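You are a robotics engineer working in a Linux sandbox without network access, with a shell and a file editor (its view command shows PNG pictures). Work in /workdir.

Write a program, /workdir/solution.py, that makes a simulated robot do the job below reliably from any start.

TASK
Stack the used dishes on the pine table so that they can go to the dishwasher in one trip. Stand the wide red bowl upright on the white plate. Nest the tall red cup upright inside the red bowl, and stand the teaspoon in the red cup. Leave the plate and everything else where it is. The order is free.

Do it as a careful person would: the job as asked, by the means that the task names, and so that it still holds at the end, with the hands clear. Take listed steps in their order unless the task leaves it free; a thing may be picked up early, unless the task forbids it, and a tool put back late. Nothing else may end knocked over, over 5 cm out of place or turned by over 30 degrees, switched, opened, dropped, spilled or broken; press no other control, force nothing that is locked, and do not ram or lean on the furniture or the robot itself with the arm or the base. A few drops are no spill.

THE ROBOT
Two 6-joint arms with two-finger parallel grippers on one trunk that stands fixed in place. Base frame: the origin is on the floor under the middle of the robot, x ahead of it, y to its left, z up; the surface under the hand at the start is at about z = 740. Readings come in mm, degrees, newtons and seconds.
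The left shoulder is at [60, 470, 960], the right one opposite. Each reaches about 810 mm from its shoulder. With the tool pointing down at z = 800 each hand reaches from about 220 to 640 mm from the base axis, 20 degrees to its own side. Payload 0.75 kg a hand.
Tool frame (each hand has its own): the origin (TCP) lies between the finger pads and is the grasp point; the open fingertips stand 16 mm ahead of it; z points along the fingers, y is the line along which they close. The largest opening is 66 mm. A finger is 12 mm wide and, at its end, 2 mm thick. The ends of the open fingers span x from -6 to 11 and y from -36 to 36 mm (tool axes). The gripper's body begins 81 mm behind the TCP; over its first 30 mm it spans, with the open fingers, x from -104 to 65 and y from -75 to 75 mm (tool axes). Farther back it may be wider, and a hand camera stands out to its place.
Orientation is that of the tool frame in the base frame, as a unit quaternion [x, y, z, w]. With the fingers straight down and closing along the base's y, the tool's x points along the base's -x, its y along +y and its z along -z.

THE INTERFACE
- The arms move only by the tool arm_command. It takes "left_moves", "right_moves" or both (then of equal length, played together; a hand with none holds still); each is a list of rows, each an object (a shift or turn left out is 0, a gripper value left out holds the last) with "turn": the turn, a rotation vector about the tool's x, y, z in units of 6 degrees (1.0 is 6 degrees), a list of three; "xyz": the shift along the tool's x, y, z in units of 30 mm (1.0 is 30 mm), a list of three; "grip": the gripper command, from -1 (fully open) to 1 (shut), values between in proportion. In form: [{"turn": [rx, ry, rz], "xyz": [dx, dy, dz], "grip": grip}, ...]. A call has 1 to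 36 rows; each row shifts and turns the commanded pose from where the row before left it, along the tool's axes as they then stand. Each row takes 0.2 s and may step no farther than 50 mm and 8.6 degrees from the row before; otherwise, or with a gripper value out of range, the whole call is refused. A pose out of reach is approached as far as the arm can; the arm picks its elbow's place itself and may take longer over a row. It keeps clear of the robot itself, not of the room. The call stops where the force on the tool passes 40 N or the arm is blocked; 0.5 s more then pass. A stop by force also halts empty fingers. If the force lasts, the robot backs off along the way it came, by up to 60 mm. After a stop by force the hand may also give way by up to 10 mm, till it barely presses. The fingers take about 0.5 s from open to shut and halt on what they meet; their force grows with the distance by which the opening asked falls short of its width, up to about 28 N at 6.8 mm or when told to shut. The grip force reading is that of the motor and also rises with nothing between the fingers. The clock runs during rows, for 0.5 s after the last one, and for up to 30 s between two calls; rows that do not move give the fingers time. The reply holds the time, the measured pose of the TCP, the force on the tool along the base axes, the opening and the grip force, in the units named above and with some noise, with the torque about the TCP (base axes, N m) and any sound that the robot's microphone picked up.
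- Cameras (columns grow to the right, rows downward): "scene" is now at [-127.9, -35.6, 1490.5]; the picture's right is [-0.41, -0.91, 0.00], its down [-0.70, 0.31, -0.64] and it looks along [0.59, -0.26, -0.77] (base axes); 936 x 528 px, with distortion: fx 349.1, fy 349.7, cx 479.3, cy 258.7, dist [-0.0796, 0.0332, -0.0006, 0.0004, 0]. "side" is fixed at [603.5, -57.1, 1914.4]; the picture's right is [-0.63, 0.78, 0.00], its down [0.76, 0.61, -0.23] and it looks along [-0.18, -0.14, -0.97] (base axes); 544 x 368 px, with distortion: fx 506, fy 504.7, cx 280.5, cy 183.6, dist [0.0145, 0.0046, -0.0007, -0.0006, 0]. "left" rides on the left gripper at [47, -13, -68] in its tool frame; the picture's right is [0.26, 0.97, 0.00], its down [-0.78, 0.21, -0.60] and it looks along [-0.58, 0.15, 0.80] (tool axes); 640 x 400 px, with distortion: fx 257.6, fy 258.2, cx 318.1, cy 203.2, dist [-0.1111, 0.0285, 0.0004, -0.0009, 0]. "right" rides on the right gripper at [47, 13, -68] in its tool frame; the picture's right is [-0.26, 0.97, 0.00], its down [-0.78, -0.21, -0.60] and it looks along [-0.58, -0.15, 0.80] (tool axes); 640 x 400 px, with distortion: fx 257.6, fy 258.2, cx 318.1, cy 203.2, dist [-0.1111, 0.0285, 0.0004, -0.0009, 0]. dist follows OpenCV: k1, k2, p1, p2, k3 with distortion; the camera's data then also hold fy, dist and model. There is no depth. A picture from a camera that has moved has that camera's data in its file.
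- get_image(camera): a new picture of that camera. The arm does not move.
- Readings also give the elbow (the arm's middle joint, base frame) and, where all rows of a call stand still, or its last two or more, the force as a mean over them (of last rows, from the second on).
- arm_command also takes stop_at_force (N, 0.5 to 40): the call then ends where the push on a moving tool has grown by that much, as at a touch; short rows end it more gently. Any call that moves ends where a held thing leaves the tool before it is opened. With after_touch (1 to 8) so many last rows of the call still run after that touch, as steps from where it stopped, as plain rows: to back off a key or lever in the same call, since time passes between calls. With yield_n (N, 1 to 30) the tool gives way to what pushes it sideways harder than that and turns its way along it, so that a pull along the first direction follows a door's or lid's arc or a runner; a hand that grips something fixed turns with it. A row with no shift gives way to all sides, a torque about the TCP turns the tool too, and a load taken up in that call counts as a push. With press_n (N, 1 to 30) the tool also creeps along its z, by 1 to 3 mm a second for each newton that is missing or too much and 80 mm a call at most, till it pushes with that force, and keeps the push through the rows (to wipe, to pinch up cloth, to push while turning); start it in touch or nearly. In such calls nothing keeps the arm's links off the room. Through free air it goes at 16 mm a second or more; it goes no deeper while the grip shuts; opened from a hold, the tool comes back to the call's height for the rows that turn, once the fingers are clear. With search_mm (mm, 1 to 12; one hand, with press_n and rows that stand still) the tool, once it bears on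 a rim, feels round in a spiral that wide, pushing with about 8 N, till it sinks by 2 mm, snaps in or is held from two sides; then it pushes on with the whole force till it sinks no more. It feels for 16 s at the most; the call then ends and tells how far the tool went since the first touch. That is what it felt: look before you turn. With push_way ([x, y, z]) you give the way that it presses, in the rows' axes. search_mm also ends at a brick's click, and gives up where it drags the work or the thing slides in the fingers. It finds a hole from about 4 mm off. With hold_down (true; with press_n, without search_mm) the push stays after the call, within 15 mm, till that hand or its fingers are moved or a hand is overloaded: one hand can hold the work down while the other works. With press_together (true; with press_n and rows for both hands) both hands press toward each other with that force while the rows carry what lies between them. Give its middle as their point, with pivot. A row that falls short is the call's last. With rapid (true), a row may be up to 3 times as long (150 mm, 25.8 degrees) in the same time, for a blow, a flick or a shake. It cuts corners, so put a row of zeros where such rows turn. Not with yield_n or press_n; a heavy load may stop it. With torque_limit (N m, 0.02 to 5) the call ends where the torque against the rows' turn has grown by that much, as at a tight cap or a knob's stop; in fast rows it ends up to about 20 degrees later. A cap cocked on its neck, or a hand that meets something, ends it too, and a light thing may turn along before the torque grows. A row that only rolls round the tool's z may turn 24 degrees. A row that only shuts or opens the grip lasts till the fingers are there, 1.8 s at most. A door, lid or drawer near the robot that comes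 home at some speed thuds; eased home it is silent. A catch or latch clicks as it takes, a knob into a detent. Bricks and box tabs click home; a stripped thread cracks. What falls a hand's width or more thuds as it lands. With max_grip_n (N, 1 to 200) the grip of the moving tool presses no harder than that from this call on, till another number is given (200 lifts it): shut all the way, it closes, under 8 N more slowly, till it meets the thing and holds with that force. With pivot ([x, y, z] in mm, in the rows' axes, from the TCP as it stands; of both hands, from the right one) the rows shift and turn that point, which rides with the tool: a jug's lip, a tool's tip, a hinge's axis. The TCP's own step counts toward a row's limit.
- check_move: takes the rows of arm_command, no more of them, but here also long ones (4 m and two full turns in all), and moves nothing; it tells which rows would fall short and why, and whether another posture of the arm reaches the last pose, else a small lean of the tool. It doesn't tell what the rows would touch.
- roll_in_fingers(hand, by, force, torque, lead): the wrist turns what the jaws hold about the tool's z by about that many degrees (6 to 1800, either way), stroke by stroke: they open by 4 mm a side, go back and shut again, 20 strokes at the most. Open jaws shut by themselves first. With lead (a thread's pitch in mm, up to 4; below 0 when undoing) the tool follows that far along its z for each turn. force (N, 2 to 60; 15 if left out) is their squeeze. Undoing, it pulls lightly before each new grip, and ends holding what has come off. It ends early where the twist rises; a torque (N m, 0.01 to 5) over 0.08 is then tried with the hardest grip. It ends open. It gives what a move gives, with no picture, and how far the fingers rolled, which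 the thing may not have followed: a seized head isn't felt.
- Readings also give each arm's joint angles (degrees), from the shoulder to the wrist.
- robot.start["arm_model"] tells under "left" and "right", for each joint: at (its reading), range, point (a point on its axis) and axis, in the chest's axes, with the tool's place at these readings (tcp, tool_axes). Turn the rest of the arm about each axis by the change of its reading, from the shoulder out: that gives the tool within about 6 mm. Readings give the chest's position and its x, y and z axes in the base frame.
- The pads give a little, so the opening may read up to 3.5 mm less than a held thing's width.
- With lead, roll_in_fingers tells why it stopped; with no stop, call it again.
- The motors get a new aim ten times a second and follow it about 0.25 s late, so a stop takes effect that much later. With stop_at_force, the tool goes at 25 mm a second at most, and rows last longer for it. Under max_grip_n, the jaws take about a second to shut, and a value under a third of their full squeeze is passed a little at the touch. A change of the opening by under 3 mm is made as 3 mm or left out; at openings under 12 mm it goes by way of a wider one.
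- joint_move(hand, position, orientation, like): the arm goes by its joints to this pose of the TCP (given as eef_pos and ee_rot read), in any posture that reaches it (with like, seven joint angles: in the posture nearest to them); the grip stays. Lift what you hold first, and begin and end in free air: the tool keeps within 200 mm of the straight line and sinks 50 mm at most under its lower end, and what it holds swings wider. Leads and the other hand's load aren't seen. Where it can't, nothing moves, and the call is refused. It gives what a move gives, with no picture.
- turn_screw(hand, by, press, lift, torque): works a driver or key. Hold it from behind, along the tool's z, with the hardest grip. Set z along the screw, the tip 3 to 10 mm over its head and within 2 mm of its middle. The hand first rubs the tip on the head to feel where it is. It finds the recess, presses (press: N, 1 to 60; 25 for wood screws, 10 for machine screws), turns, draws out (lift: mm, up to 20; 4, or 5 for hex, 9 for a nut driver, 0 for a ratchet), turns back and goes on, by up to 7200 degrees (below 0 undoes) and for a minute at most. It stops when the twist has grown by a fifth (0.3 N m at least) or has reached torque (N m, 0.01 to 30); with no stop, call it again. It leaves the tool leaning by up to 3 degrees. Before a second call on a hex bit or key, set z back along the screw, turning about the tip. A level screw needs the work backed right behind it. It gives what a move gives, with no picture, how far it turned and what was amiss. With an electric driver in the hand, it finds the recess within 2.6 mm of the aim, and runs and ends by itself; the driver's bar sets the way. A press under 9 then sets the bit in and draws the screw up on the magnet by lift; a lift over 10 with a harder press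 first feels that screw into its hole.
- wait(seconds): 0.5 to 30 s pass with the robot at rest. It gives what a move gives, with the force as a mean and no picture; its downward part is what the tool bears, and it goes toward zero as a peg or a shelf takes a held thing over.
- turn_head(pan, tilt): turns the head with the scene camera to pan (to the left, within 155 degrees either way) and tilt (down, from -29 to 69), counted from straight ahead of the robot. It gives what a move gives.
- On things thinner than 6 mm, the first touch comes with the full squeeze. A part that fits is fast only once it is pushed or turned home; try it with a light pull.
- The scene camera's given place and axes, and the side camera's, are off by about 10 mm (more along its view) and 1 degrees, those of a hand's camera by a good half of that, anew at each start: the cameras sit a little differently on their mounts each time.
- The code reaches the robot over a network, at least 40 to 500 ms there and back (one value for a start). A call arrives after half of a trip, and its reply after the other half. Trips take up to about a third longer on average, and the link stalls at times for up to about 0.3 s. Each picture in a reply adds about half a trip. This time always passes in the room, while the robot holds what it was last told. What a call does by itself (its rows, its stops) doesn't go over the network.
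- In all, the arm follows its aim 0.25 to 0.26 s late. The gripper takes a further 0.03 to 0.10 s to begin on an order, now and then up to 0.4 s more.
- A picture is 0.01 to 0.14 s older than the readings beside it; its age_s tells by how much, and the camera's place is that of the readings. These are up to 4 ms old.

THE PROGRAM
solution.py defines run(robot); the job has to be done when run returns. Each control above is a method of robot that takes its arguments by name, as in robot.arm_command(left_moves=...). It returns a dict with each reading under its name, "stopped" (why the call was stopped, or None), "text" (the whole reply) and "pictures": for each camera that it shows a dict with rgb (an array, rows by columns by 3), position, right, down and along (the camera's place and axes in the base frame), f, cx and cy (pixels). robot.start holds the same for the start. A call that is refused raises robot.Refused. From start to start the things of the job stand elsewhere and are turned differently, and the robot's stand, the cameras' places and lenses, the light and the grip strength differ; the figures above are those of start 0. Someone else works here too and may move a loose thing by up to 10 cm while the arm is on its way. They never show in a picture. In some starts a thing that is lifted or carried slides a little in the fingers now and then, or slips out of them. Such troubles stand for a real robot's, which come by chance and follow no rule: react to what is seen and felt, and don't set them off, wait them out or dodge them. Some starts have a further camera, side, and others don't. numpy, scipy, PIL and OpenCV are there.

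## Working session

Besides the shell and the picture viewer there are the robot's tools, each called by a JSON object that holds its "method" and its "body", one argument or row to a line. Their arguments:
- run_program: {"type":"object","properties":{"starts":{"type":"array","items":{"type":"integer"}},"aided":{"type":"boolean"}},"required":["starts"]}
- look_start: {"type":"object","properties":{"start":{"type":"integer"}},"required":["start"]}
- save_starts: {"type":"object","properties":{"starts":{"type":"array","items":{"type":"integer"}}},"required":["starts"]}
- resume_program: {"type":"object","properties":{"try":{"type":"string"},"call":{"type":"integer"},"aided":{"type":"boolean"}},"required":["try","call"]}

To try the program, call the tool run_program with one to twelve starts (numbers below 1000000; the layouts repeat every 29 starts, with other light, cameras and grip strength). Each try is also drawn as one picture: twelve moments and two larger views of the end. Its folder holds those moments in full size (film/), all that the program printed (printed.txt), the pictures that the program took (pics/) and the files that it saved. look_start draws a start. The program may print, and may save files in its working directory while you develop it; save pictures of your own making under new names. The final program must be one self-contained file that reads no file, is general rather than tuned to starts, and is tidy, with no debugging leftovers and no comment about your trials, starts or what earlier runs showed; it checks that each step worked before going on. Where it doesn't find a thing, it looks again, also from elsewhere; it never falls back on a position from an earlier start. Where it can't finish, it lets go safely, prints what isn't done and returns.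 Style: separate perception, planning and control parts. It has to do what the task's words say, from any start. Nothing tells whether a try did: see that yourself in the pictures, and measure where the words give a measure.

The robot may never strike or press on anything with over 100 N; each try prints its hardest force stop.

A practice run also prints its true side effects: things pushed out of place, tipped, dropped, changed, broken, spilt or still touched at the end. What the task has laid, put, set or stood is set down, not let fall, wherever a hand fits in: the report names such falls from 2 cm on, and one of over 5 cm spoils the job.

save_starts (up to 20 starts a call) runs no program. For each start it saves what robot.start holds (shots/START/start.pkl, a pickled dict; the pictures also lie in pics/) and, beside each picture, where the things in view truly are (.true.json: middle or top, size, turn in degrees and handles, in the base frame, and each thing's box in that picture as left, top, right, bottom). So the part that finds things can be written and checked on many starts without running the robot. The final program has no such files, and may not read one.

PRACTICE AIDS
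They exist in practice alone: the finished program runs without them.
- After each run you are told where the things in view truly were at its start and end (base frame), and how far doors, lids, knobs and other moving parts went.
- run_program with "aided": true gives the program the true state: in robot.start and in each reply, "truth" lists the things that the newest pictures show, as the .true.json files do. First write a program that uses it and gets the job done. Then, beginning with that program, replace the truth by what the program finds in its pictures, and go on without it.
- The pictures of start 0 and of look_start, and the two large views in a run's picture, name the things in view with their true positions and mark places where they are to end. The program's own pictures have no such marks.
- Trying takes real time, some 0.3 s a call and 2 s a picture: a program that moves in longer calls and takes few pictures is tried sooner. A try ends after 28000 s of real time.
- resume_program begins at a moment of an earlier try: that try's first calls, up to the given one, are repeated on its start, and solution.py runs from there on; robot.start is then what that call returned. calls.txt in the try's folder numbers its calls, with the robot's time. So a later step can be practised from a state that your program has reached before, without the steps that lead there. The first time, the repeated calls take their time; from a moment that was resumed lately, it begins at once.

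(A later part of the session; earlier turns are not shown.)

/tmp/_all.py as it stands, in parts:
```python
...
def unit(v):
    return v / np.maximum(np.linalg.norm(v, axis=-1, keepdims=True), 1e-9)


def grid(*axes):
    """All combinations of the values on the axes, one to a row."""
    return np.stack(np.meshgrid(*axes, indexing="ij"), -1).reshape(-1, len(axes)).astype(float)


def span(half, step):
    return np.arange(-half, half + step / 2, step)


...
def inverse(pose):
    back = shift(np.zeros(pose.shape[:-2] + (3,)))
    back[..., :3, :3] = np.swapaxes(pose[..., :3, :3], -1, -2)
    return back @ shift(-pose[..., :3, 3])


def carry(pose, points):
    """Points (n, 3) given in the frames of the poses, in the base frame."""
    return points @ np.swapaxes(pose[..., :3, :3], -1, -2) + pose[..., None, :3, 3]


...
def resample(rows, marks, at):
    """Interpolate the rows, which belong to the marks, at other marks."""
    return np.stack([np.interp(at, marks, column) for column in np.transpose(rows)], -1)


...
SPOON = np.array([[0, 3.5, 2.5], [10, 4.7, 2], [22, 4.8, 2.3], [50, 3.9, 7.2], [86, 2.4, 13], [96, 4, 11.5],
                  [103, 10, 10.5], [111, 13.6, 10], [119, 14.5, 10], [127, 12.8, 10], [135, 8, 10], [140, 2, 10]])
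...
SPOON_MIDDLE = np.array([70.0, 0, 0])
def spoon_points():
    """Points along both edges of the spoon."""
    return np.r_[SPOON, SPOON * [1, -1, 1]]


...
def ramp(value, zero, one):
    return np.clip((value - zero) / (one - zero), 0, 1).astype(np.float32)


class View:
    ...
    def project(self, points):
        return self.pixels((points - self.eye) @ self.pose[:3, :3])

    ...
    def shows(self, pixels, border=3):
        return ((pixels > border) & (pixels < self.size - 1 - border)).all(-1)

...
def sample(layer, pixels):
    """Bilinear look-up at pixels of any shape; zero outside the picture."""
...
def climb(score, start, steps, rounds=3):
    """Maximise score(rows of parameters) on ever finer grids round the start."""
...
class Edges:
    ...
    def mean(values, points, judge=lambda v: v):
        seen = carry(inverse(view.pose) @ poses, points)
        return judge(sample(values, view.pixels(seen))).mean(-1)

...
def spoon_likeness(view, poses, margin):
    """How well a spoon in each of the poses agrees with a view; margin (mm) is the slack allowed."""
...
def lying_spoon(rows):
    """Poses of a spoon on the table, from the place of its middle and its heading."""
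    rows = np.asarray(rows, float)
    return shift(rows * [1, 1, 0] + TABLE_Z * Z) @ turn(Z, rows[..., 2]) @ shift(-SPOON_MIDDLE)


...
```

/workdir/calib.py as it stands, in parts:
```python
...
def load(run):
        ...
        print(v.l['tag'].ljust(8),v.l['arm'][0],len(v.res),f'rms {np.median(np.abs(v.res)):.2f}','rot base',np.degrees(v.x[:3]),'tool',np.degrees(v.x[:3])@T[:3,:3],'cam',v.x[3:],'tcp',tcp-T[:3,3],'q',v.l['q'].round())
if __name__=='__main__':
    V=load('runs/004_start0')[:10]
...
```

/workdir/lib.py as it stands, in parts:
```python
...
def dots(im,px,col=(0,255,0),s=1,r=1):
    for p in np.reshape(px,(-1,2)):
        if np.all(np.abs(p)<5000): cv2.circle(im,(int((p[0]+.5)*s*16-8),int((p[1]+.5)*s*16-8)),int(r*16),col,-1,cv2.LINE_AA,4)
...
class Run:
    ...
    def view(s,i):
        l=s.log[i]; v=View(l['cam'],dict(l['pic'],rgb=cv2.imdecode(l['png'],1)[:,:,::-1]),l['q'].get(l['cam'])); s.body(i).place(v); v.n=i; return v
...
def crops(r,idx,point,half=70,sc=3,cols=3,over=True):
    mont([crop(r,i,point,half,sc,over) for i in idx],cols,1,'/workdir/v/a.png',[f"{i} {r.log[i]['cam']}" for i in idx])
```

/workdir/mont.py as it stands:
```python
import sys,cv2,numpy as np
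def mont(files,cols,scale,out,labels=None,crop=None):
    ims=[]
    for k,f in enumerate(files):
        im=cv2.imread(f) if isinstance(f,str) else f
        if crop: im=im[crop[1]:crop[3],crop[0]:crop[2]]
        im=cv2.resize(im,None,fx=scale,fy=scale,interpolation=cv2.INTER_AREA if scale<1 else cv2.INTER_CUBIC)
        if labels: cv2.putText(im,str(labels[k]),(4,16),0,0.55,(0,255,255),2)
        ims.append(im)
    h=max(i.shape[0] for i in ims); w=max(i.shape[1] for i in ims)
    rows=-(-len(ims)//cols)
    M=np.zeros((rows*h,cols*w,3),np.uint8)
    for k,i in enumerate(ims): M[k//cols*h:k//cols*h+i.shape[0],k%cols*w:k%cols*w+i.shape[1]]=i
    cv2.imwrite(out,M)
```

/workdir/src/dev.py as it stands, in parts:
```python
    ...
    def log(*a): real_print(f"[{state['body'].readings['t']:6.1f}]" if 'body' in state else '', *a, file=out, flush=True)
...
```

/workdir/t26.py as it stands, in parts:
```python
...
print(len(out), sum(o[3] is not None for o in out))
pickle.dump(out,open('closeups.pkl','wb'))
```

```bash
cd /workdir && cat > t27.py <<'EOF'
from lib import *
def tone2(v):
    r, g, b = cv2.GaussianBlur(v.image, (0, 0), 0.7).transpose(2, 0, 1)
    pine = (r > 50) & (g > 0.5 * r) & (g < 0.78 * r) & (b < 0.5 * r); level=110.
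    if pine.sum() > 2000:
        g = g * 0.65 / np.median(g[pine] / r[pine]); b = b * 0.34 / np.median(b[pine] / r[pine]); level = np.median(r[pine])
    green, blue, light = (g + 3) / (r + 4), b / (r + 4), r / level
    metal = np.maximum(ramp(blue, 0.4, 0.7), ramp(light, 0.35, 0.15)) * (1 - v.maps['red'])
    return np.dstack([np.log(light + 0.1), 2.5 * np.minimum(blue, 1), metal]).astype(np.float32)
def like(view, poses, margin, ROUGH=1.0):
    x = np.r_[2:96:6, 99:140:4]
    half, z = resample(SPOON[:, 1:], SPOON[:, 0], x).T
    seen = inverse(view.pose) @ poses
    centres = carry(seen, np.c_[x, 0 * x, z])
    pixels = view.pixels(centres)
    along = unit(pixels[..., -1:, :] - pixels[..., :1, :])
    across = along[..., ::-1] * [1, -1]
    scale = view.focus[0] / np.maximum(centres[..., 2:], 1)
    width = np.abs(np.sum((view.pixels(carry(seen, np.c_[x, half, z])) - pixels) * across, -1, keepdims=True))
    width = np.maximum(width, 0.3 * half[:, None] * scale)
    slack = margin * scale + 1.5; gap = 3 * scale + 1.5
    T = view.maps['tone2']
    def tone(o): return sample(T, pixels + o * across)
    def dist(a, b): return np.tanh(np.hypot(a[..., 0] - b[..., 0], a[..., 1] - b[..., 1]))
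    near = [tone(s * (width + slack)) for s in (-1, 1)]; far = [tone(s * (width + slack + gap)) for s in (-1, 1)]
    inner = [tone(k * width) for k in (-0.7, 0, 0.7)]
    contrast = sum(a[..., 2] * np.minimum(dist(a, near[0]), dist(a, near[1])) for a in inner) / 3
    rough = np.maximum(dist(near[0], far[0]), dist(near[1], far[1]))
    score = contrast * (1 - ROUGH * rough)
    vis = view.shows(pixels, 6)
    ends = 0
    for k, s in ((0, -1), (-1, 1)):
        a = inner[1][..., k, :]; o1, o2 = (sample(T, pixels[..., k, :] + s * (d + 2 * scale)[..., k, :] * along[..., 0, :]) for d in (slack, slack + gap))
        ends = ends + a[..., 2] * dist(a, o1) * (1 - ROUGH * dist(o1, o2)) * vis[..., k]
    return (np.sum(score * vis, -1) + 1.5 * ends) / np.maximum(vis.sum(-1) + 1.5 * (vis[..., 0] * 1. + vis[..., -1]), 0.75 * (len(x) + 3))
def rows_of(P): return np.r_[carry(P, SPOON_MIDDLE[None])[0, :2], np.degrees(np.arctan2(P[1, 0], P[0, 0]))]
def search(v, row):
    trials = row + grid(span(21, 3), span(21, 3), span(18, 3))
    sc = like(v, lying_spoon(trials), 3.0); row = trials[np.argmax(sc)]
    for m, st in ((2.0, 1.5), (0.7, 1.0)):
        row, s = climb(lambda r: like(v, lying_spoon(r), m), row, [st] * 3, 2)
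    return row, s
if __name__ == '__main__':
    C = pickle.load(open('closeups.pkl', 'rb')); runs = {}; res = []
    for n, i, P, t in C:
        if n not in runs: runs = {n: Run(n)}
        r = runs[n]; v = r.view(i); v.pose = r.log[i]['pose']; v.maps['tone2'] = tone2(v)
        row = rows_of(P)
        a, sa = search(v, row); b, sb = search(v, row + [0, 0, 180])
        side = np.r_[P[:2, 1], 0]
        c, sc = max((search(v, row + 60 * s * side) for s in (-1, 1)), key=lambda x: x[1])
        old = spoon_likeness(v, P, 1.0); best = a if sa > sb else b
        e = ''
        if t:
            h = np.radians(t['yaw']); R = np.array([[np.cos(h), np.sin(h)], [-np.sin(h), np.cos(h)]])
            e = f"err new {R @ (best[:2] - t['centre'][:2])} {(best[2] - t['yaw'] + 180) % 360 - 180:.0f} old {R @ (row[:2] - t['centre'][:2])}"
        res.append((n, i, best, sa, sb, sc))
        print(n, i, f'old {old:.2f} fwd {sa:.2f} rev {sb:.2f} absent {sc:.2f}', e, flush=True)
    pickle.dump(res, open('/tmp/res27.pkl', 'wb'))
EOF
time python3 t27.py > /tmp/t27.txt; grep -v "^019" /tmp/t27.txt | cut -c1-120
```

```text
013_start4 98 old 0.64 fwd 0.54 rev 0.34 absent 0.11 err new [2.4 1. ] -0 old [4.4 1.3]
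013_start4 99 old 0.60 fwd 0.53 rev 0.33 absent 0.11 err new [3.6 1.2] 0 old [4.  0.9]
013_start4 103 old 0.57 fwd 0.45 rev 0.32 absent 0.12 err new [-9.   4.6] 0 old [-9.5  4. ]
013_start4 104 old 0.51 fwd 0.40 rev 0.25 absent 0.22 err new [-5.  5.] 0 old [-4.6  5.1]
013_start6 48 old 0.63 fwd 0.51 rev 0.34 absent 0.10 err new [-4.7 -0.3] 1 old [-3.2 -0.6]
013_start6 49 old 0.58 fwd 0.52 rev 0.36 absent 0.14 err new [-5.9 -0.6] 1 old [-3.9 -0.9]
013_start6 53 old 0.43 fwd 0.27 rev 0.21 absent 0.12 err new [-1.5 -3.5] 1 old [-0.3 -3.3]
013_start6 54 old 0.44 fwd 0.27 rev 0.20 absent 0.21 err new [-5.7 -2.8] 0 old [ 0.4 -4.2]
013_start7 54 old 0.58 fwd 0.51 rev 0.31 absent 0.13 err new [-5.3 -5.1] 0 old [-6.2 -5.2]
013_start7 55 old 0.62 fwd 0.52 rev 0.30 absent 0.10 err new [-1.5 -5.4] -1 old [-1.1 -5.1]
014_start10 51 old 0.73 fwd 0.52 rev 0.40 absent 0.06 err new [-0.5 -1.1] 0 old [ 2.2 -0.7]
014_start10 52 old 0.68 fwd 0.46 rev 0.39 absent 0.16 err new [ 3. -1.] -0 old [ 3.3 -1. ]
014_start11 51 old 0.61 fwd 0.42 rev 0.31 absent 0.17 err new [ 0.5 -1. ] -0 old [ 0.1 -0.5]
014_start11 52 old 0.65 fwd 0.44 rev 0.35 absent 0.18 err new [ 1.6 -0.5] 0 old [ 1.6 -0. ]
014_start12 56 old 0.71 fwd 0.47 rev 0.34 absent 0.14 err new [-2.4 -2.4] -0 old [-3.1 -2.2]
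014_start12 57 old 0.72 fwd 0.43 rev 0.35 absent 0.16 err new [-2.4 -2.4] 0 old [-2. -2.]
014_start12 61 old 0.58 fwd 0.39 rev 0.27 absent 0.14 err new [-4.2 -4.3] 0 old [-3.7 -4.4]
014_start12 62 old 0.50 fwd 0.33 rev 0.21 absent 0.16 err new [-0.7 -4.5] -0 old [-2.7 -4.6]
014_start7 51 old 0.59 fwd 0.52 rev 0.31 absent 0.12 err new [-5.9 -5.1] 0 old [-5.1 -5.2]
014_start7 52 old 0.62 fwd 0.52 rev 0.30 absent 0.11 err new [-2.3 -5.8] -0 old [-1.1 -5.1]
014_start7 56 old 0.62 fwd 0.47 rev 0.31 absent 0.06 err new [-2.8  3.4] 0 old [-3.1  3. ]
014_start7 57 old 0.52 fwd 0.37 rev 0.28 absent 0.15 err new [-3.4  3.9] 1 old [-2.8  3.4]
014_start8 48 old 0.65 fwd 0.49 rev 0.32 absent 0.16 err new [5.5 5.2] 1 old [-3.3  4.9]
014_start8 49 old 0.56 fwd 0.52 rev 0.30 absent 0.26 err new [0.7 5.2] 0 old [1.  5.1]
014_start8 53 old 0.69 fwd 0.50 rev 0.33 absent 0.11 err new [4.1 5.1] 0 old [4.3 5.6]
014_start8 54 old 0.63 fwd 0.45 rev 0.33 absent 0.18 err new [5.7 5.2] 0 old [7.  5.8]
015_start14 56 old 0.75 fwd 0.55 rev 0.40 absent 0.06 err new [4.5 3.6] -0 old [2.2 3.7]
015_start14 57 old 0.62 fwd 0.43 rev 0.36 absent 0.12 err new [2.2 3.9] -0 old [3.8 4.4]
015_start15 82 old 0.53 fwd 0.54 rev 0.37 absent 0.03 err new [-1.7 -1.7] 0 old [-4.4 -1.6]
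015_start15 83 old 0.62 fwd 0.59 rev 0.34 absent 0.07 err new [-3.3 -1.5] 0 old [-0.4 -1.4]
015_start15 87 old 0.51 fwd 0.32 rev 0.23 absent 0.15 err new [-0.7 -0.8] 2 old [-2.  -2.1]
015_start15 88 old 0.44 fwd 0.29 rev 0.15 absent 0.21 err new [ 0.1 -1.3] -0 old [ 0.7 -1.3]
015_start17 54 old 0.55 fwd 0.35 rev 0.26 absent 0.19 err new [-2.5 -5.9] -0 old [-2.  -5.3]
015_start17 55 old 0.61 fwd 0.43 rev 0.37 absent 0.18 err new [ 0.1 -5.3] 1 old [ 0.9 -5.3]
015_start18 51 old 0.68 fwd 0.48 rev 0.34 absent 0.14 err new [-0.2 -6.8] 0 old [-0.3 -7.4]
015_start18 52 old 0.50 fwd 0.36 rev 0.25 absent 0.13 err new [ 3.4 -6.7] -0 old [ 0.7 -7. ]
015_start19 51 old 0.66 fwd 0.49 rev 0.28 absent 0.14 err new [3.  0.5] 0 old [3.2 0.8]
015_start19 52 old 0.64 fwd 0.46 rev 0.30 absent 0.11 err new [2.1 0.9] 0 old [4.5 1. ]
015_start19 56 old 0.64 fwd 0.47 rev 0.32 absent 0.19 err new [ 4.1 -0. ] 0 old [4.2 0.2]
015_start19 57 old 0.49 fwd 0.36 rev 0.29 absent 0.17 err new [ 6.1 -0.7] -1 old [6. 0.]
015_start21 58 old 0.45 fwd 0.27 rev 0.27 absent 0.08 err new [-5.7 -2.9] -0 old [-4.7 -2.4]
015_start21 59 old 0.41 fwd 0.26 rev 0.17 absent 0.25 err new [-2.9 -3.3] -0 old [-2.3 -3.2]
015_start24 51 old 0.68 fwd 0.44 rev 0.34 absent 0.08 err new [-7.4 -0.3] 1 old [-7.4 -0.5]
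015_start24 52 old 0.00 fwd 0.09 rev 0.10 absent 0.14 err new [-78.4  14.6] 170 old [-71.   42.1]
015_start24 56 old 0.53 fwd 0.37 rev 0.28 absent 0.12 err new [ 2.3 -3.3] 3 old [-2.2 -3.6]
015_start24 57 old 0.40 fwd 0.32 rev 0.20 absent 0.14 err new [ 3.8 -3.7] 2 old [ 0.4 -5. ]
015_start25 51 old 0.56 fwd 0.38 rev 0.29 absent 0.11 err new [ 2.5 -0.5] 0 old [ 2.  -0.5]
015_start25 52 old 0.41 fwd 0.27 rev 0.15 absent 0.14 err new [-1.  -0.5] 0 old [ 2.  -0.5]
015_start25 56 old 0.70 fwd 0.52 rev 0.36 absent 0.15 err new [ 2.  -0.9] 0 old [ 2.2 -0.8]
015_start25 57 old 0.53 fwd 0.40 rev 0.32 absent 0.15 err new [ 1.  -1.1] 0 old [ 4.  -0.9]
015_start26 48 old 0.49 fwd 0.44 rev 0.33 absent 0.07 err new [-1.7 -2.4] 0 old [-1.  -2.4]
015_start26 49 old 0.48 fwd 0.52 rev 0.33 absent 0.09 err new [-3.4 -1.7] 1 old [-2.  -3.4]
015_start26 53 old 0.49 fwd 0.35 rev 0.28 absent 0.20 err new [-17.4  -2.1] -2 old [ 3.6 -4.5]
015_start26 54 old 0.47 fwd 0.30 rev 0.28 absent 0.17 err new [ 4.  -5.5] -5 old [ 4.3 -4.2]
015_start27 51 old 0.72 fwd 0.51 rev 0.35 absent 0.07 err new [ 5.3 -3.1] 0 old [ 4.9 -2.8]
015_start27 52 old 0.60 fwd 0.43 rev 0.30 absent 0.16 err new [ 5.4 -2.7] 0 old [ 5.8 -3.4]
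015_start9 91 old 0.50 fwd 0.43 rev 0.35 absent 0.07 err new [ 3.5 -3.2] 1 old [ 4.7 -3.2]
015_start9 92 old 0.37 fwd 0.33 rev 0.28 absent 0.09 err new [ 2.8 -3.6] 0 old [ 3.7 -3.7]
018_start58 48 old 0.26 fwd 0.40 rev 0.22 absent 0.16 
018_start58 52 old 0.05 fwd 0.05 rev 0.08 absent 0.09 
018_start58 56 old 0.58 fwd 0.43 rev 0.32 absent 0.07 
018_start58 57 old 0.49 fwd 0.46 rev 0.34 absent 0.10 
018_start58 61 old 0.40 fwd 0.30 rev 0.20 absent 0.11 
018_start58 62 old 0.27 fwd 0.26 rev 0.18 absent 0.16 
018_start58 66 old 0.39 fwd 0.30 rev 0.20 absent 0.11 
018_start58 67 old 0.27 fwd 0.26 rev 0.16 absent 0.16 
018_start58 71 old 0.37 fwd 0.33 rev 0.51 absent 0.11 
018_start58 72 old 0.29 fwd 0.34 rev 0.47 absent 0.12 
018_start58 76 old 0.12 fwd 0.13 rev 0.15 absent 0.08 
018_start58 83 old 0.08 fwd 0.14 rev 0.11 absent 0.17 
018_start58 87 old 0.44 fwd 0.28 rev 0.21 absent 0.11 
018_start58 95 old 0.41 fwd 0.29 rev 0.51 absent 0.07 
018_start58 96 old 0.38 fwd 0.31 rev 0.49 absent 0.13 
018_start58 100 old 0.43 fwd 0.43 rev 0.31 absent 0.14 
018_start58 101 old 0.44 fwd 0.43 rev 0.30 absent 0.16 
018_start58 105 old 0.29 fwd 0.29 rev 0.38 absent 0.09 
018_start58 119 old 0.41 fwd 0.33 rev 0.28 absent 0.11 
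018_start58 126 old 0.27 fwd 0.29 rev 0.16 absent 0.11 
018_start58 134 old 0.35 fwd 0.33 rev 0.45 absent 0.13 
018_start58 135 old 0.27 fwd 0.32 rev 0.36 absent 0.11 
018_start58 150 old 0.05 fwd 0.10 rev 0.20 absent 0.12 
018_start59 61 old 0.64 fwd 0.51 rev 0.27 absent 0.15 
018_start59 62 old 0.58 fwd 0.46 rev 0.27 absent 0.10 
018_start59 66 old 0.67 fwd 0.45 rev 0.35 absent 0.17 
018_start59 67 old 0.59 fwd 0.40 rev 0.34 absent 0.18 
018_start60 48 old 0.55 fwd 0.39 rev 0.28 absent 0.19 
018_start60 49 old 0.55 fwd 0.36 rev 0.25 absent 0.16 
018_start60 53 old 0.60 fwd 0.43 rev 0.38 absent 0.14 
018_start60 54 old 0.44 fwd 0.34 rev 0.18 absent 0.14 
018_start61 48 old 0.14 fwd 0.42 rev 0.30 absent 0.11 
018_start61 52 old 0.22 fwd 0.37 rev 0.30 absent 0.10 
018_start61 56 old 0.21 fwd 0.37 rev 0.31 absent 0.09 
018_start61 65 old 0.22 fwd 0.17 rev 0.15 absent 0.12 
018_start61 82 old 0.28 fwd 0.30 rev 0.41 absent 0.09 
018_start61 91 old 0.72 fwd 0.51 rev 0.36 absent 0.12 
018_start61 92 old 0.66 fwd 0.48 rev 0.34 absent 0.11 
018_start61 96 old 0.65 fwd 0.47 rev 0.35 absent 0.09 
018_start61 97 old 0.54 fwd 0.39 rev 0.35 absent 0.11 
018_start61 101 old 0.71 fwd 0.49 rev 0.40 absent 0.07 
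018_start61 102 old 0.64 fwd 0.44 rev 0.38 absent 0.11 
018_start61 106 old 0.66 fwd 0.48 rev 0.36 absent 0.20 
018_start61 107 old 0.57 fwd 0.42 rev 0.36 absent 0.13 
018_start61 111 old 0.31 fwd 0.26 rev 0.33 absent 0.12 
018_start61 112 old 0.30 fwd 0.26 rev 0.36 absent 0.18 
018_start61 116 old 0.34 fwd 0.35 rev 0.56 absent 0.23 
018_start61 117 old 0.38 fwd 0.32 rev 0.43 absent 0.11 
018_start61 121 old 0.56 fwd 0.52 rev 0.27 absent 0.15 
018_start61 122 old 0.57 fwd 0.52 rev 0.33 absent 0.10 
018_start61 126 old 0.55 fwd 0.52 rev 0.35 absent 0.16 
018_start61 127 old 0.59 fwd 0.52 rev 0.32 absent 0.13 
018_start61 131 old 0.52 fwd 0.35 rev 0.24 absent 0.11 
018_start61 132 old 0.55 fwd 0.36 rev 0.30 absent 0.18 
018_start62 55 old 0.60 fwd 0.54 rev 0.35 absent 0.08 
018_start62 56 old 0.64 fwd 0.58 rev 0.35 absent 0.11 
018_start62 60 old 0.52 fwd 0.35 rev 0.30 absent 0.07 
018_start62 61 old 0.48 fwd 0.30 rev 0.34 absent 0.13 
018_start63 48 old 0.64 fwd 0.47 rev 0.37 absent 0.11 
018_start63 49 old 0.62 fwd 0.42 rev 0.36 absent 0.21 
018_start64 114 old 0.58 fwd 0.45 rev 0.33 absent 0.16 
018_start64 115 old 0.57 fwd 0.42 rev 0.34 absent 0.22 
018_start71 57 old 0.69 fwd 0.48 rev 0.36 absent 0.13 
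018_start71 58 old 0.58 fwd 0.42 rev 0.36 absent 0.23 
018_start74 48 old 0.70 fwd 0.52 rev 0.38 absent 0.10 
018_start74 49 old 0.67 fwd 0.49 rev 0.42 absent 0.12 
018_start74 53 old 0.55 fwd 0.38 rev 0.34 absent 0.06 
018_start74 54 old 0.59 fwd 0.40 rev 0.35 absent 0.13 
018_start74 58 old 0.42 fwd 0.37 rev 0.29 absent 0.06 
018_start74 59 old 0.33 fwd 0.34 rev 0.25 absent 0.21 
018_start74 63 old 0.62 fwd 0.47 rev 0.39 absent 0.12 
018_start74 64 old 0.54 fwd 0.39 rev 0.36 absent 0.15 
018_start78 81 old 0.53 fwd 0.32 rev 0.22 absent 0.13 
018_start78 82 old 0.38 fwd 0.27 rev 0.18 absent 0.14 
018_start81 48 old 0.62 fwd 0.41 rev 0.33 absent 0.04 
018_start81 49 old 0.45 fwd 0.28 rev 0.22 absent 0.08 
018_start86 48 old 0.62 fwd 0.46 rev 0.31 absent 0.15 
018_start86 49 old 0.60 fwd 0.44 rev 0.24 absent 0.17 
018_start86 53 old 0.61 fwd 0.42 rev 0.39 absent 0.05 
018_start86 54 old 0.47 fwd 0.36 rev 0.32 absent 0.12 
real	0m49.251s
user	0m41.726s
sys	0m0.489s
```

```bash
cd /workdir && cat > t28.py <<'EOF'
from t27 import *
import t27
def make(W, INNER, R0, R1, END=1.5, GAP=3):
  def like(view, poses, margin):
    x = np.r_[2:96:6, 100:139:4]
    half, z = resample(SPOON[:, 1:], SPOON[:, 0], x).T
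    seen = inverse(view.pose) @ poses
    centres = carry(seen, np.c_[x, 0 * x, z])
    pixels = view.pixels(centres)
    along = unit(pixels[..., -1:, :] - pixels[..., :1, :])
    across = along[..., ::-1] * [1, -1]
    scale = view.focus[0] / np.maximum(centres[..., 2:], 1)
    width = np.abs(np.sum((view.pixels(carry(seen, np.c_[x, half, z])) - pixels) * across, -1, keepdims=True))
    width = np.maximum(width, 0.3 * half[:, None] * scale)
    slack = margin * scale + 1.5; gap = GAP * scale + 1.5
    T = view.maps['tone2']
    def tone(o): return sample(T, pixels + o * across)
    def dist(a, b): return np.tanh(np.hypot(a[..., 0] - b[..., 0], a[..., 1] - b[..., 1]))
    near = [tone(s * (width + slack)) for s in (-1, 1)]; far = [tone(s * (width + slack + gap)) for s in (-1, 1)]
    inner = [tone(k * width) for k in INNER]
    contrast = sum(a[..., 2] * np.minimum(dist(a, near[0]), dist(a, near[1])) for a in inner) / len(inner)
    score = contrast * ramp(np.maximum(dist(near[0], far[0]), dist(near[1], far[1])), R1, R0)
    w = (half / half.mean()) ** W; vis = view.shows(pixels, 6)
    ends = 0
    for k, s in ((0, -1), (-1, 1)):
        a = sample(T, pixels[..., k, :]); o1, o2 = (sample(T, pixels[..., k, :] + s * (d + 2 * scale)[..., k, :] * along[..., 0, :]) for d in (slack, slack + gap))
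        ends = ends + a[..., 2] * dist(a, o1) * ramp(dist(o1, o2), R1, R0) * vis[..., k]
    return (np.sum(score * vis * w, -1) + END * ends) / np.maximum((vis * w).sum(-1) + END * (vis[..., 0] * 1. + vis[..., -1]), 0.7 * (w.sum() + 2 * END))
  return like
res = pickle.load(open('/tmp/res27.pkl', 'rb')); C = {(n, i): (P, t) for n, i, P, t in pickle.load(open('closeups.pkl', 'rb'))}
V = []; runs = {}
for n, i, best, sa, sb, sc in res:
    if n[:3] == '019' or max(sa, sb) < 0.25: continue
    if n not in runs: runs = {n: Run(n)}
    r = runs[n]; v = r.view(i); v.pose = r.log[i]['pose']; v.maps = {'tone2': tone2(v)}; v.image = None
    row = rows_of(C[n, i][0]) if (sa > sb or (n, i) == ('018_start62', 61)) else best
    V.append((n, i, v, row, C[n, i][1]))
for par in eval(sys.argv[1]):
    t27.like = make(*par); R = []; E = []
    for n, i, v, row, t in V:
        a, sa = search(v, row); b, sb = search(v, row + [0, 0, 180]); h = np.radians(row[2])
        sc = max(search(v, row + 60 * s * np.array([-np.sin(h), np.cos(h), 0]))[1] for s in (-1, 1))
        R.append((sa, sb, sc, (a - row)[:2] @ [np.cos(h), np.sin(h)], (a - row)[2]))
    R = np.array(R); k = np.argsort(R[:, 0] - R[:, 1])[:3]
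    print(par, 'true', np.percentile(R[:, 0], [0, 5, 50]).round(2).tolist(), 'fwd-rev', np.percentile(R[:, 0] - R[:, 1], [0, 5, 50]).round(2).tolist(), 'absent', np.percentile(R[:, 2], [50, 95, 100]).round(2).tolist(),
          'd along', np.percentile(np.abs(R[:, 3]), [50, 95, 100]), 'dyaw', np.percentile(np.abs(R[:, 4]), [95, 100]), [V[j][:2] for j in k], flush=True)
EOF
(python3 t28.py "[(0,(-.6,.6),.25,.9),(0.7,(-.6,.6),.25,.9),(1,(-.65,.65),.25,.9)]" & python3 t28.py "[(0.7,(-.75,-.45,.45,.75),.25,.9),(0.7,(-.6,.6),.4,1.1),(0.7,(-.6,.6),2,3)]"; wait)
```

```text
(0, (-0.6, 0.6), 0.25, 0.9) true [0.3, 0.36, 0.57] fwd-rev [0.03, 0.1, 0.24] absent [0.14, 0.24, 0.3] d along [ 1.1  6.4 11. ] dyaw [ 1.6 15.8] [('018_start58', 62), ('018_start62', 61), ('013_start6', 54)]
(0.7, (-0.75, -0.45, 0.45, 0.75), 0.25, 0.9) true [0.3, 0.33, 0.54] fwd-rev [0.03, 0.09, 0.26] absent [0.18, 0.3, 0.34] d along [ 1.3  6.6 15.8] dyaw [ 2.2 18.2] [('018_start61', 112), ('018_start78', 82), ('018_start58', 135)]
(0.7, (-0.6, 0.6), 0.25, 0.9) true [0.31, 0.35, 0.56] fwd-rev [0.01, 0.08, 0.25] absent [0.19, 0.34, 0.38] d along [ 1.3  7.3 15.5] dyaw [ 2.6 18.2] [('018_start61', 112), ('018_start60', 54), ('018_start62', 61)]
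(0.7, (-0.6, 0.6), 0.4, 1.1) true [0.33, 0.39, 0.59] fwd-rev [0.02, 0.08, 0.27] absent [0.21, 0.35, 0.39] d along [ 1.   6.7 15.5] dyaw [ 3.7 18.2] [('018_start61', 112), ('018_start60', 54), ('013_start6', 54)]
(1, (-0.65, 0.65), 0.25, 0.9) true [0.24, 0.33, 0.54] fwd-rev [-0.05, 0.04, 0.23] absent [0.21, 0.36, 0.42] d along [ 1.4  7.1 16.8] dyaw [ 4.1 15. ] [('018_start61', 112), ('015_start26', 48), ('018_start62', 61)]
(0.7, (-0.6, 0.6), 2, 3) true [0.33, 0.43, 0.62] fwd-rev [0.02, 0.08, 0.27] absent [0.24, 0.39, 0.45] d along [ 0.8  6.2 15. ] dyaw [ 2.2 18. ] [('018_start61', 112), ('015_start9', 92), ('015_start15', 88)]
```

```bash
cd /workdir && cat > t29.py <<'EOF'
import sys; sys.argv=['x','[]']
exec(open('t28.py').read())
t27.like = make(0,(-.6,.6),.25,.9); R=[]
for n, i, v, row, t in V:
    a, sa = search(v, row); b, sb = search(v, row + [0, 0, 180]); h = np.radians(row[2])
    R.append((sa - sb, abs((a - row)[:2] @ [np.cos(h), np.sin(h)]), abs(a - row)[2], n, i, a, b, sa, sb))
pick = sorted(R, key=lambda r: r[0])[:3] + sorted(R, key=lambda r: -r[1])[:3] + sorted(R, key=lambda r: -r[2])[:2]
ims=[];lab=[]
for *_, n, i, a, b, sa, sb in pick:
    r=Run(n); v=r.view(i); v.pose=r.log[i]['pose']; im=cv2.resize(bgr(v),None,fx=1.5,fy=1.5)
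    dots(im, v.project(carry(lying_spoon(a), spoon_points())), (0,255,0), 1.5, 1.3); dots(im, v.project(carry(lying_spoon(b), spoon_points())), (255,0,255), 1.5, 1)
    ims.append(im[:450,280:680]); lab.append(f"{n} {i} {sa:.2f} {sb:.2f}")
mont(ims,4,1,'v/a.png',lab)
EOF
python3 t29.py
```

```text
(no output)
```

View /workdir/v/a.png

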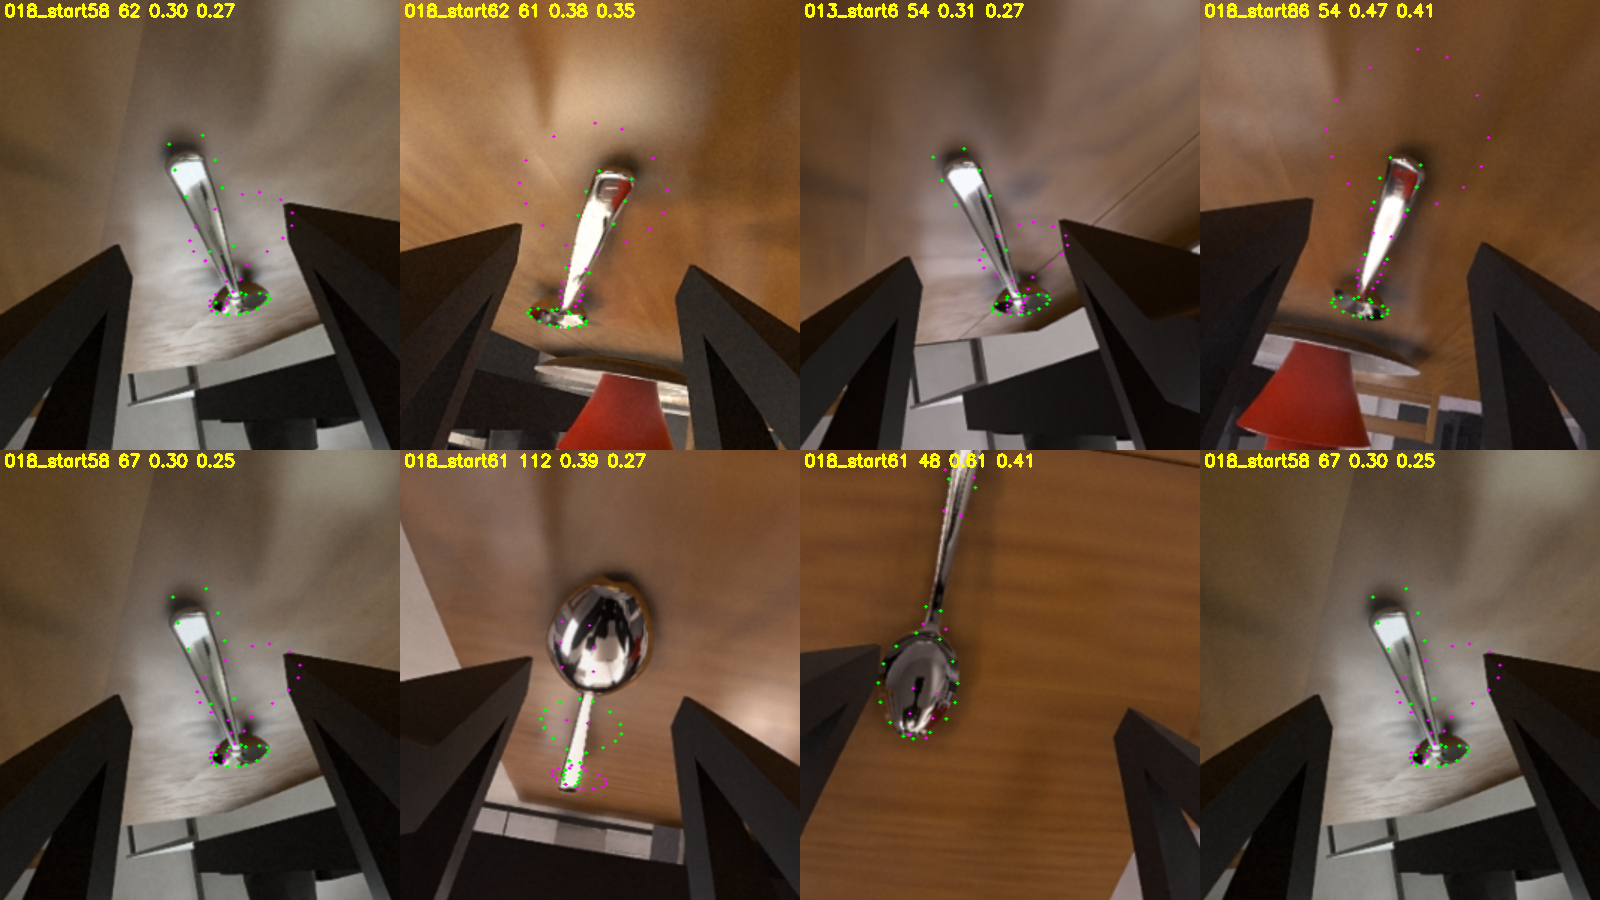

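```bash
cd /workdir && grep -h "TRUE" runs/019*/out.txt | cut -c1-200 | uniq -f3 | head -20; python3 - <<'EOF'
from lib import *
r=Run('018_start61'); crops(r,[108,109,110,111,116,121],[389,269,747],half=60,sc=4,cols=3,over=False)
EOF
```

```text
[  29.5] TRUE {'name': 'teaspoon', 'centre': [319.0, 227.0, 747.0], 'size': [140.0, 29.0, 14.0], 'yaw': -10.0, 'tilt': 0, 'foot_top_z': [740.0, 754.0], 'handles': [[300.0, 230.0, 747.0]]}
[  43.5] TRUE {'name': 'teaspoon', 'centre': [263.0, 156.0, 747.0], 'size': [140.0, 29.0, 14.0], 'yaw': -33.0, 'tilt': 0, 'foot_top_z': [740.0, 754.0], 'handles': [[246.0, 167.0, 747.0]]}
[  67.7] TRUE {'name': 'teaspoon', 'centre': [251.0, 169.0, 747.0], 'size': [140.0, 29.0, 14.0], 'yaw': -32.0, 'tilt': 13, 'foot_top_z': [737.0, 758.0], 'handles': [[235.0, 179.0, 747.0]]}
[ 101.8] TRUE {'name': 'teaspoon', 'centre': [435.0, 213.0, 747.0], 'size': [140.0, 29.0, 14.0], 'yaw': -3.0, 'tilt': 13, 'foot_top_z': [737.0, 758.0], 'handles': [[415.0, 214.0, 747.0]]}
[ 126.7] TRUE {'name': 'teaspoon', 'centre': [430.0, 223.0, 747.0], 'size': [140.0, 29.0, 14.0], 'yaw': -7.0, 'tilt': 5, 'foot_top_z': [739.0, 755.0], 'handles': [[411.0, 225.0, 747.0]]}
[ 154.1] TRUE {'name': 'teaspoon', 'centre': [348.0, 480.0, 9.0], 'size': [140.0, 29.0, 14.0], 'yaw': -118.0, 'tilt': 6, 'foot_top_z': [-2.0, 20.0], 'handles': [[357.0, 497.0, 10.0]]}
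[ 159.8] TRUE {'name': 'teaspoon', 'centre': [349.0, 480.0, 7.0], 'size': [140.0, 29.0, 14.0], 'yaw': -116.0, 'tilt': 13, 'foot_top_z': [-3.0, 18.0], 'handles': [[357.0, 497.0, 7.0]]}
[  32.5] TRUE {'name': 'teaspoon', 'centre': [424.0, 257.0, 747.0], 'size': [140.0, 29.0, 14.0], 'yaw': -79.0, 'tilt': 0, 'foot_top_z': [740.0, 754.0], 'handles': [[420.0, 276.0, 747.0]]}
[  88.8] TRUE {'name': 'teaspoon', 'centre': [432.0, 216.0, 747.0], 'size': [140.0, 29.0, 14.0], 'yaw': 1.0, 'tilt': 0, 'foot_top_z': [740.0, 754.0], 'handles': [[413.0, 215.0, 747.0]]}
[ 115.3] TRUE {'name': 'teaspoon', 'centre': [303.0, 495.0, 5.0], 'size': [140.0, 29.0, 14.0], 'yaw': 98.0, 'tilt': 173, 'foot_top_z': [-10.0, 20.0], 'handles': [[306.0, 476.0, 3.0]]}
[ 128.2] TRUE {'name': 'teaspoon', 'centre': [302.0, 496.0, 8.0], 'size': [140.0, 29.0, 14.0], 'yaw': 97.0, 'tilt': 176, 'foot_top_z': [-3.0, 19.0], 'handles': [[305.0, 477.0, 9.0]]}
```

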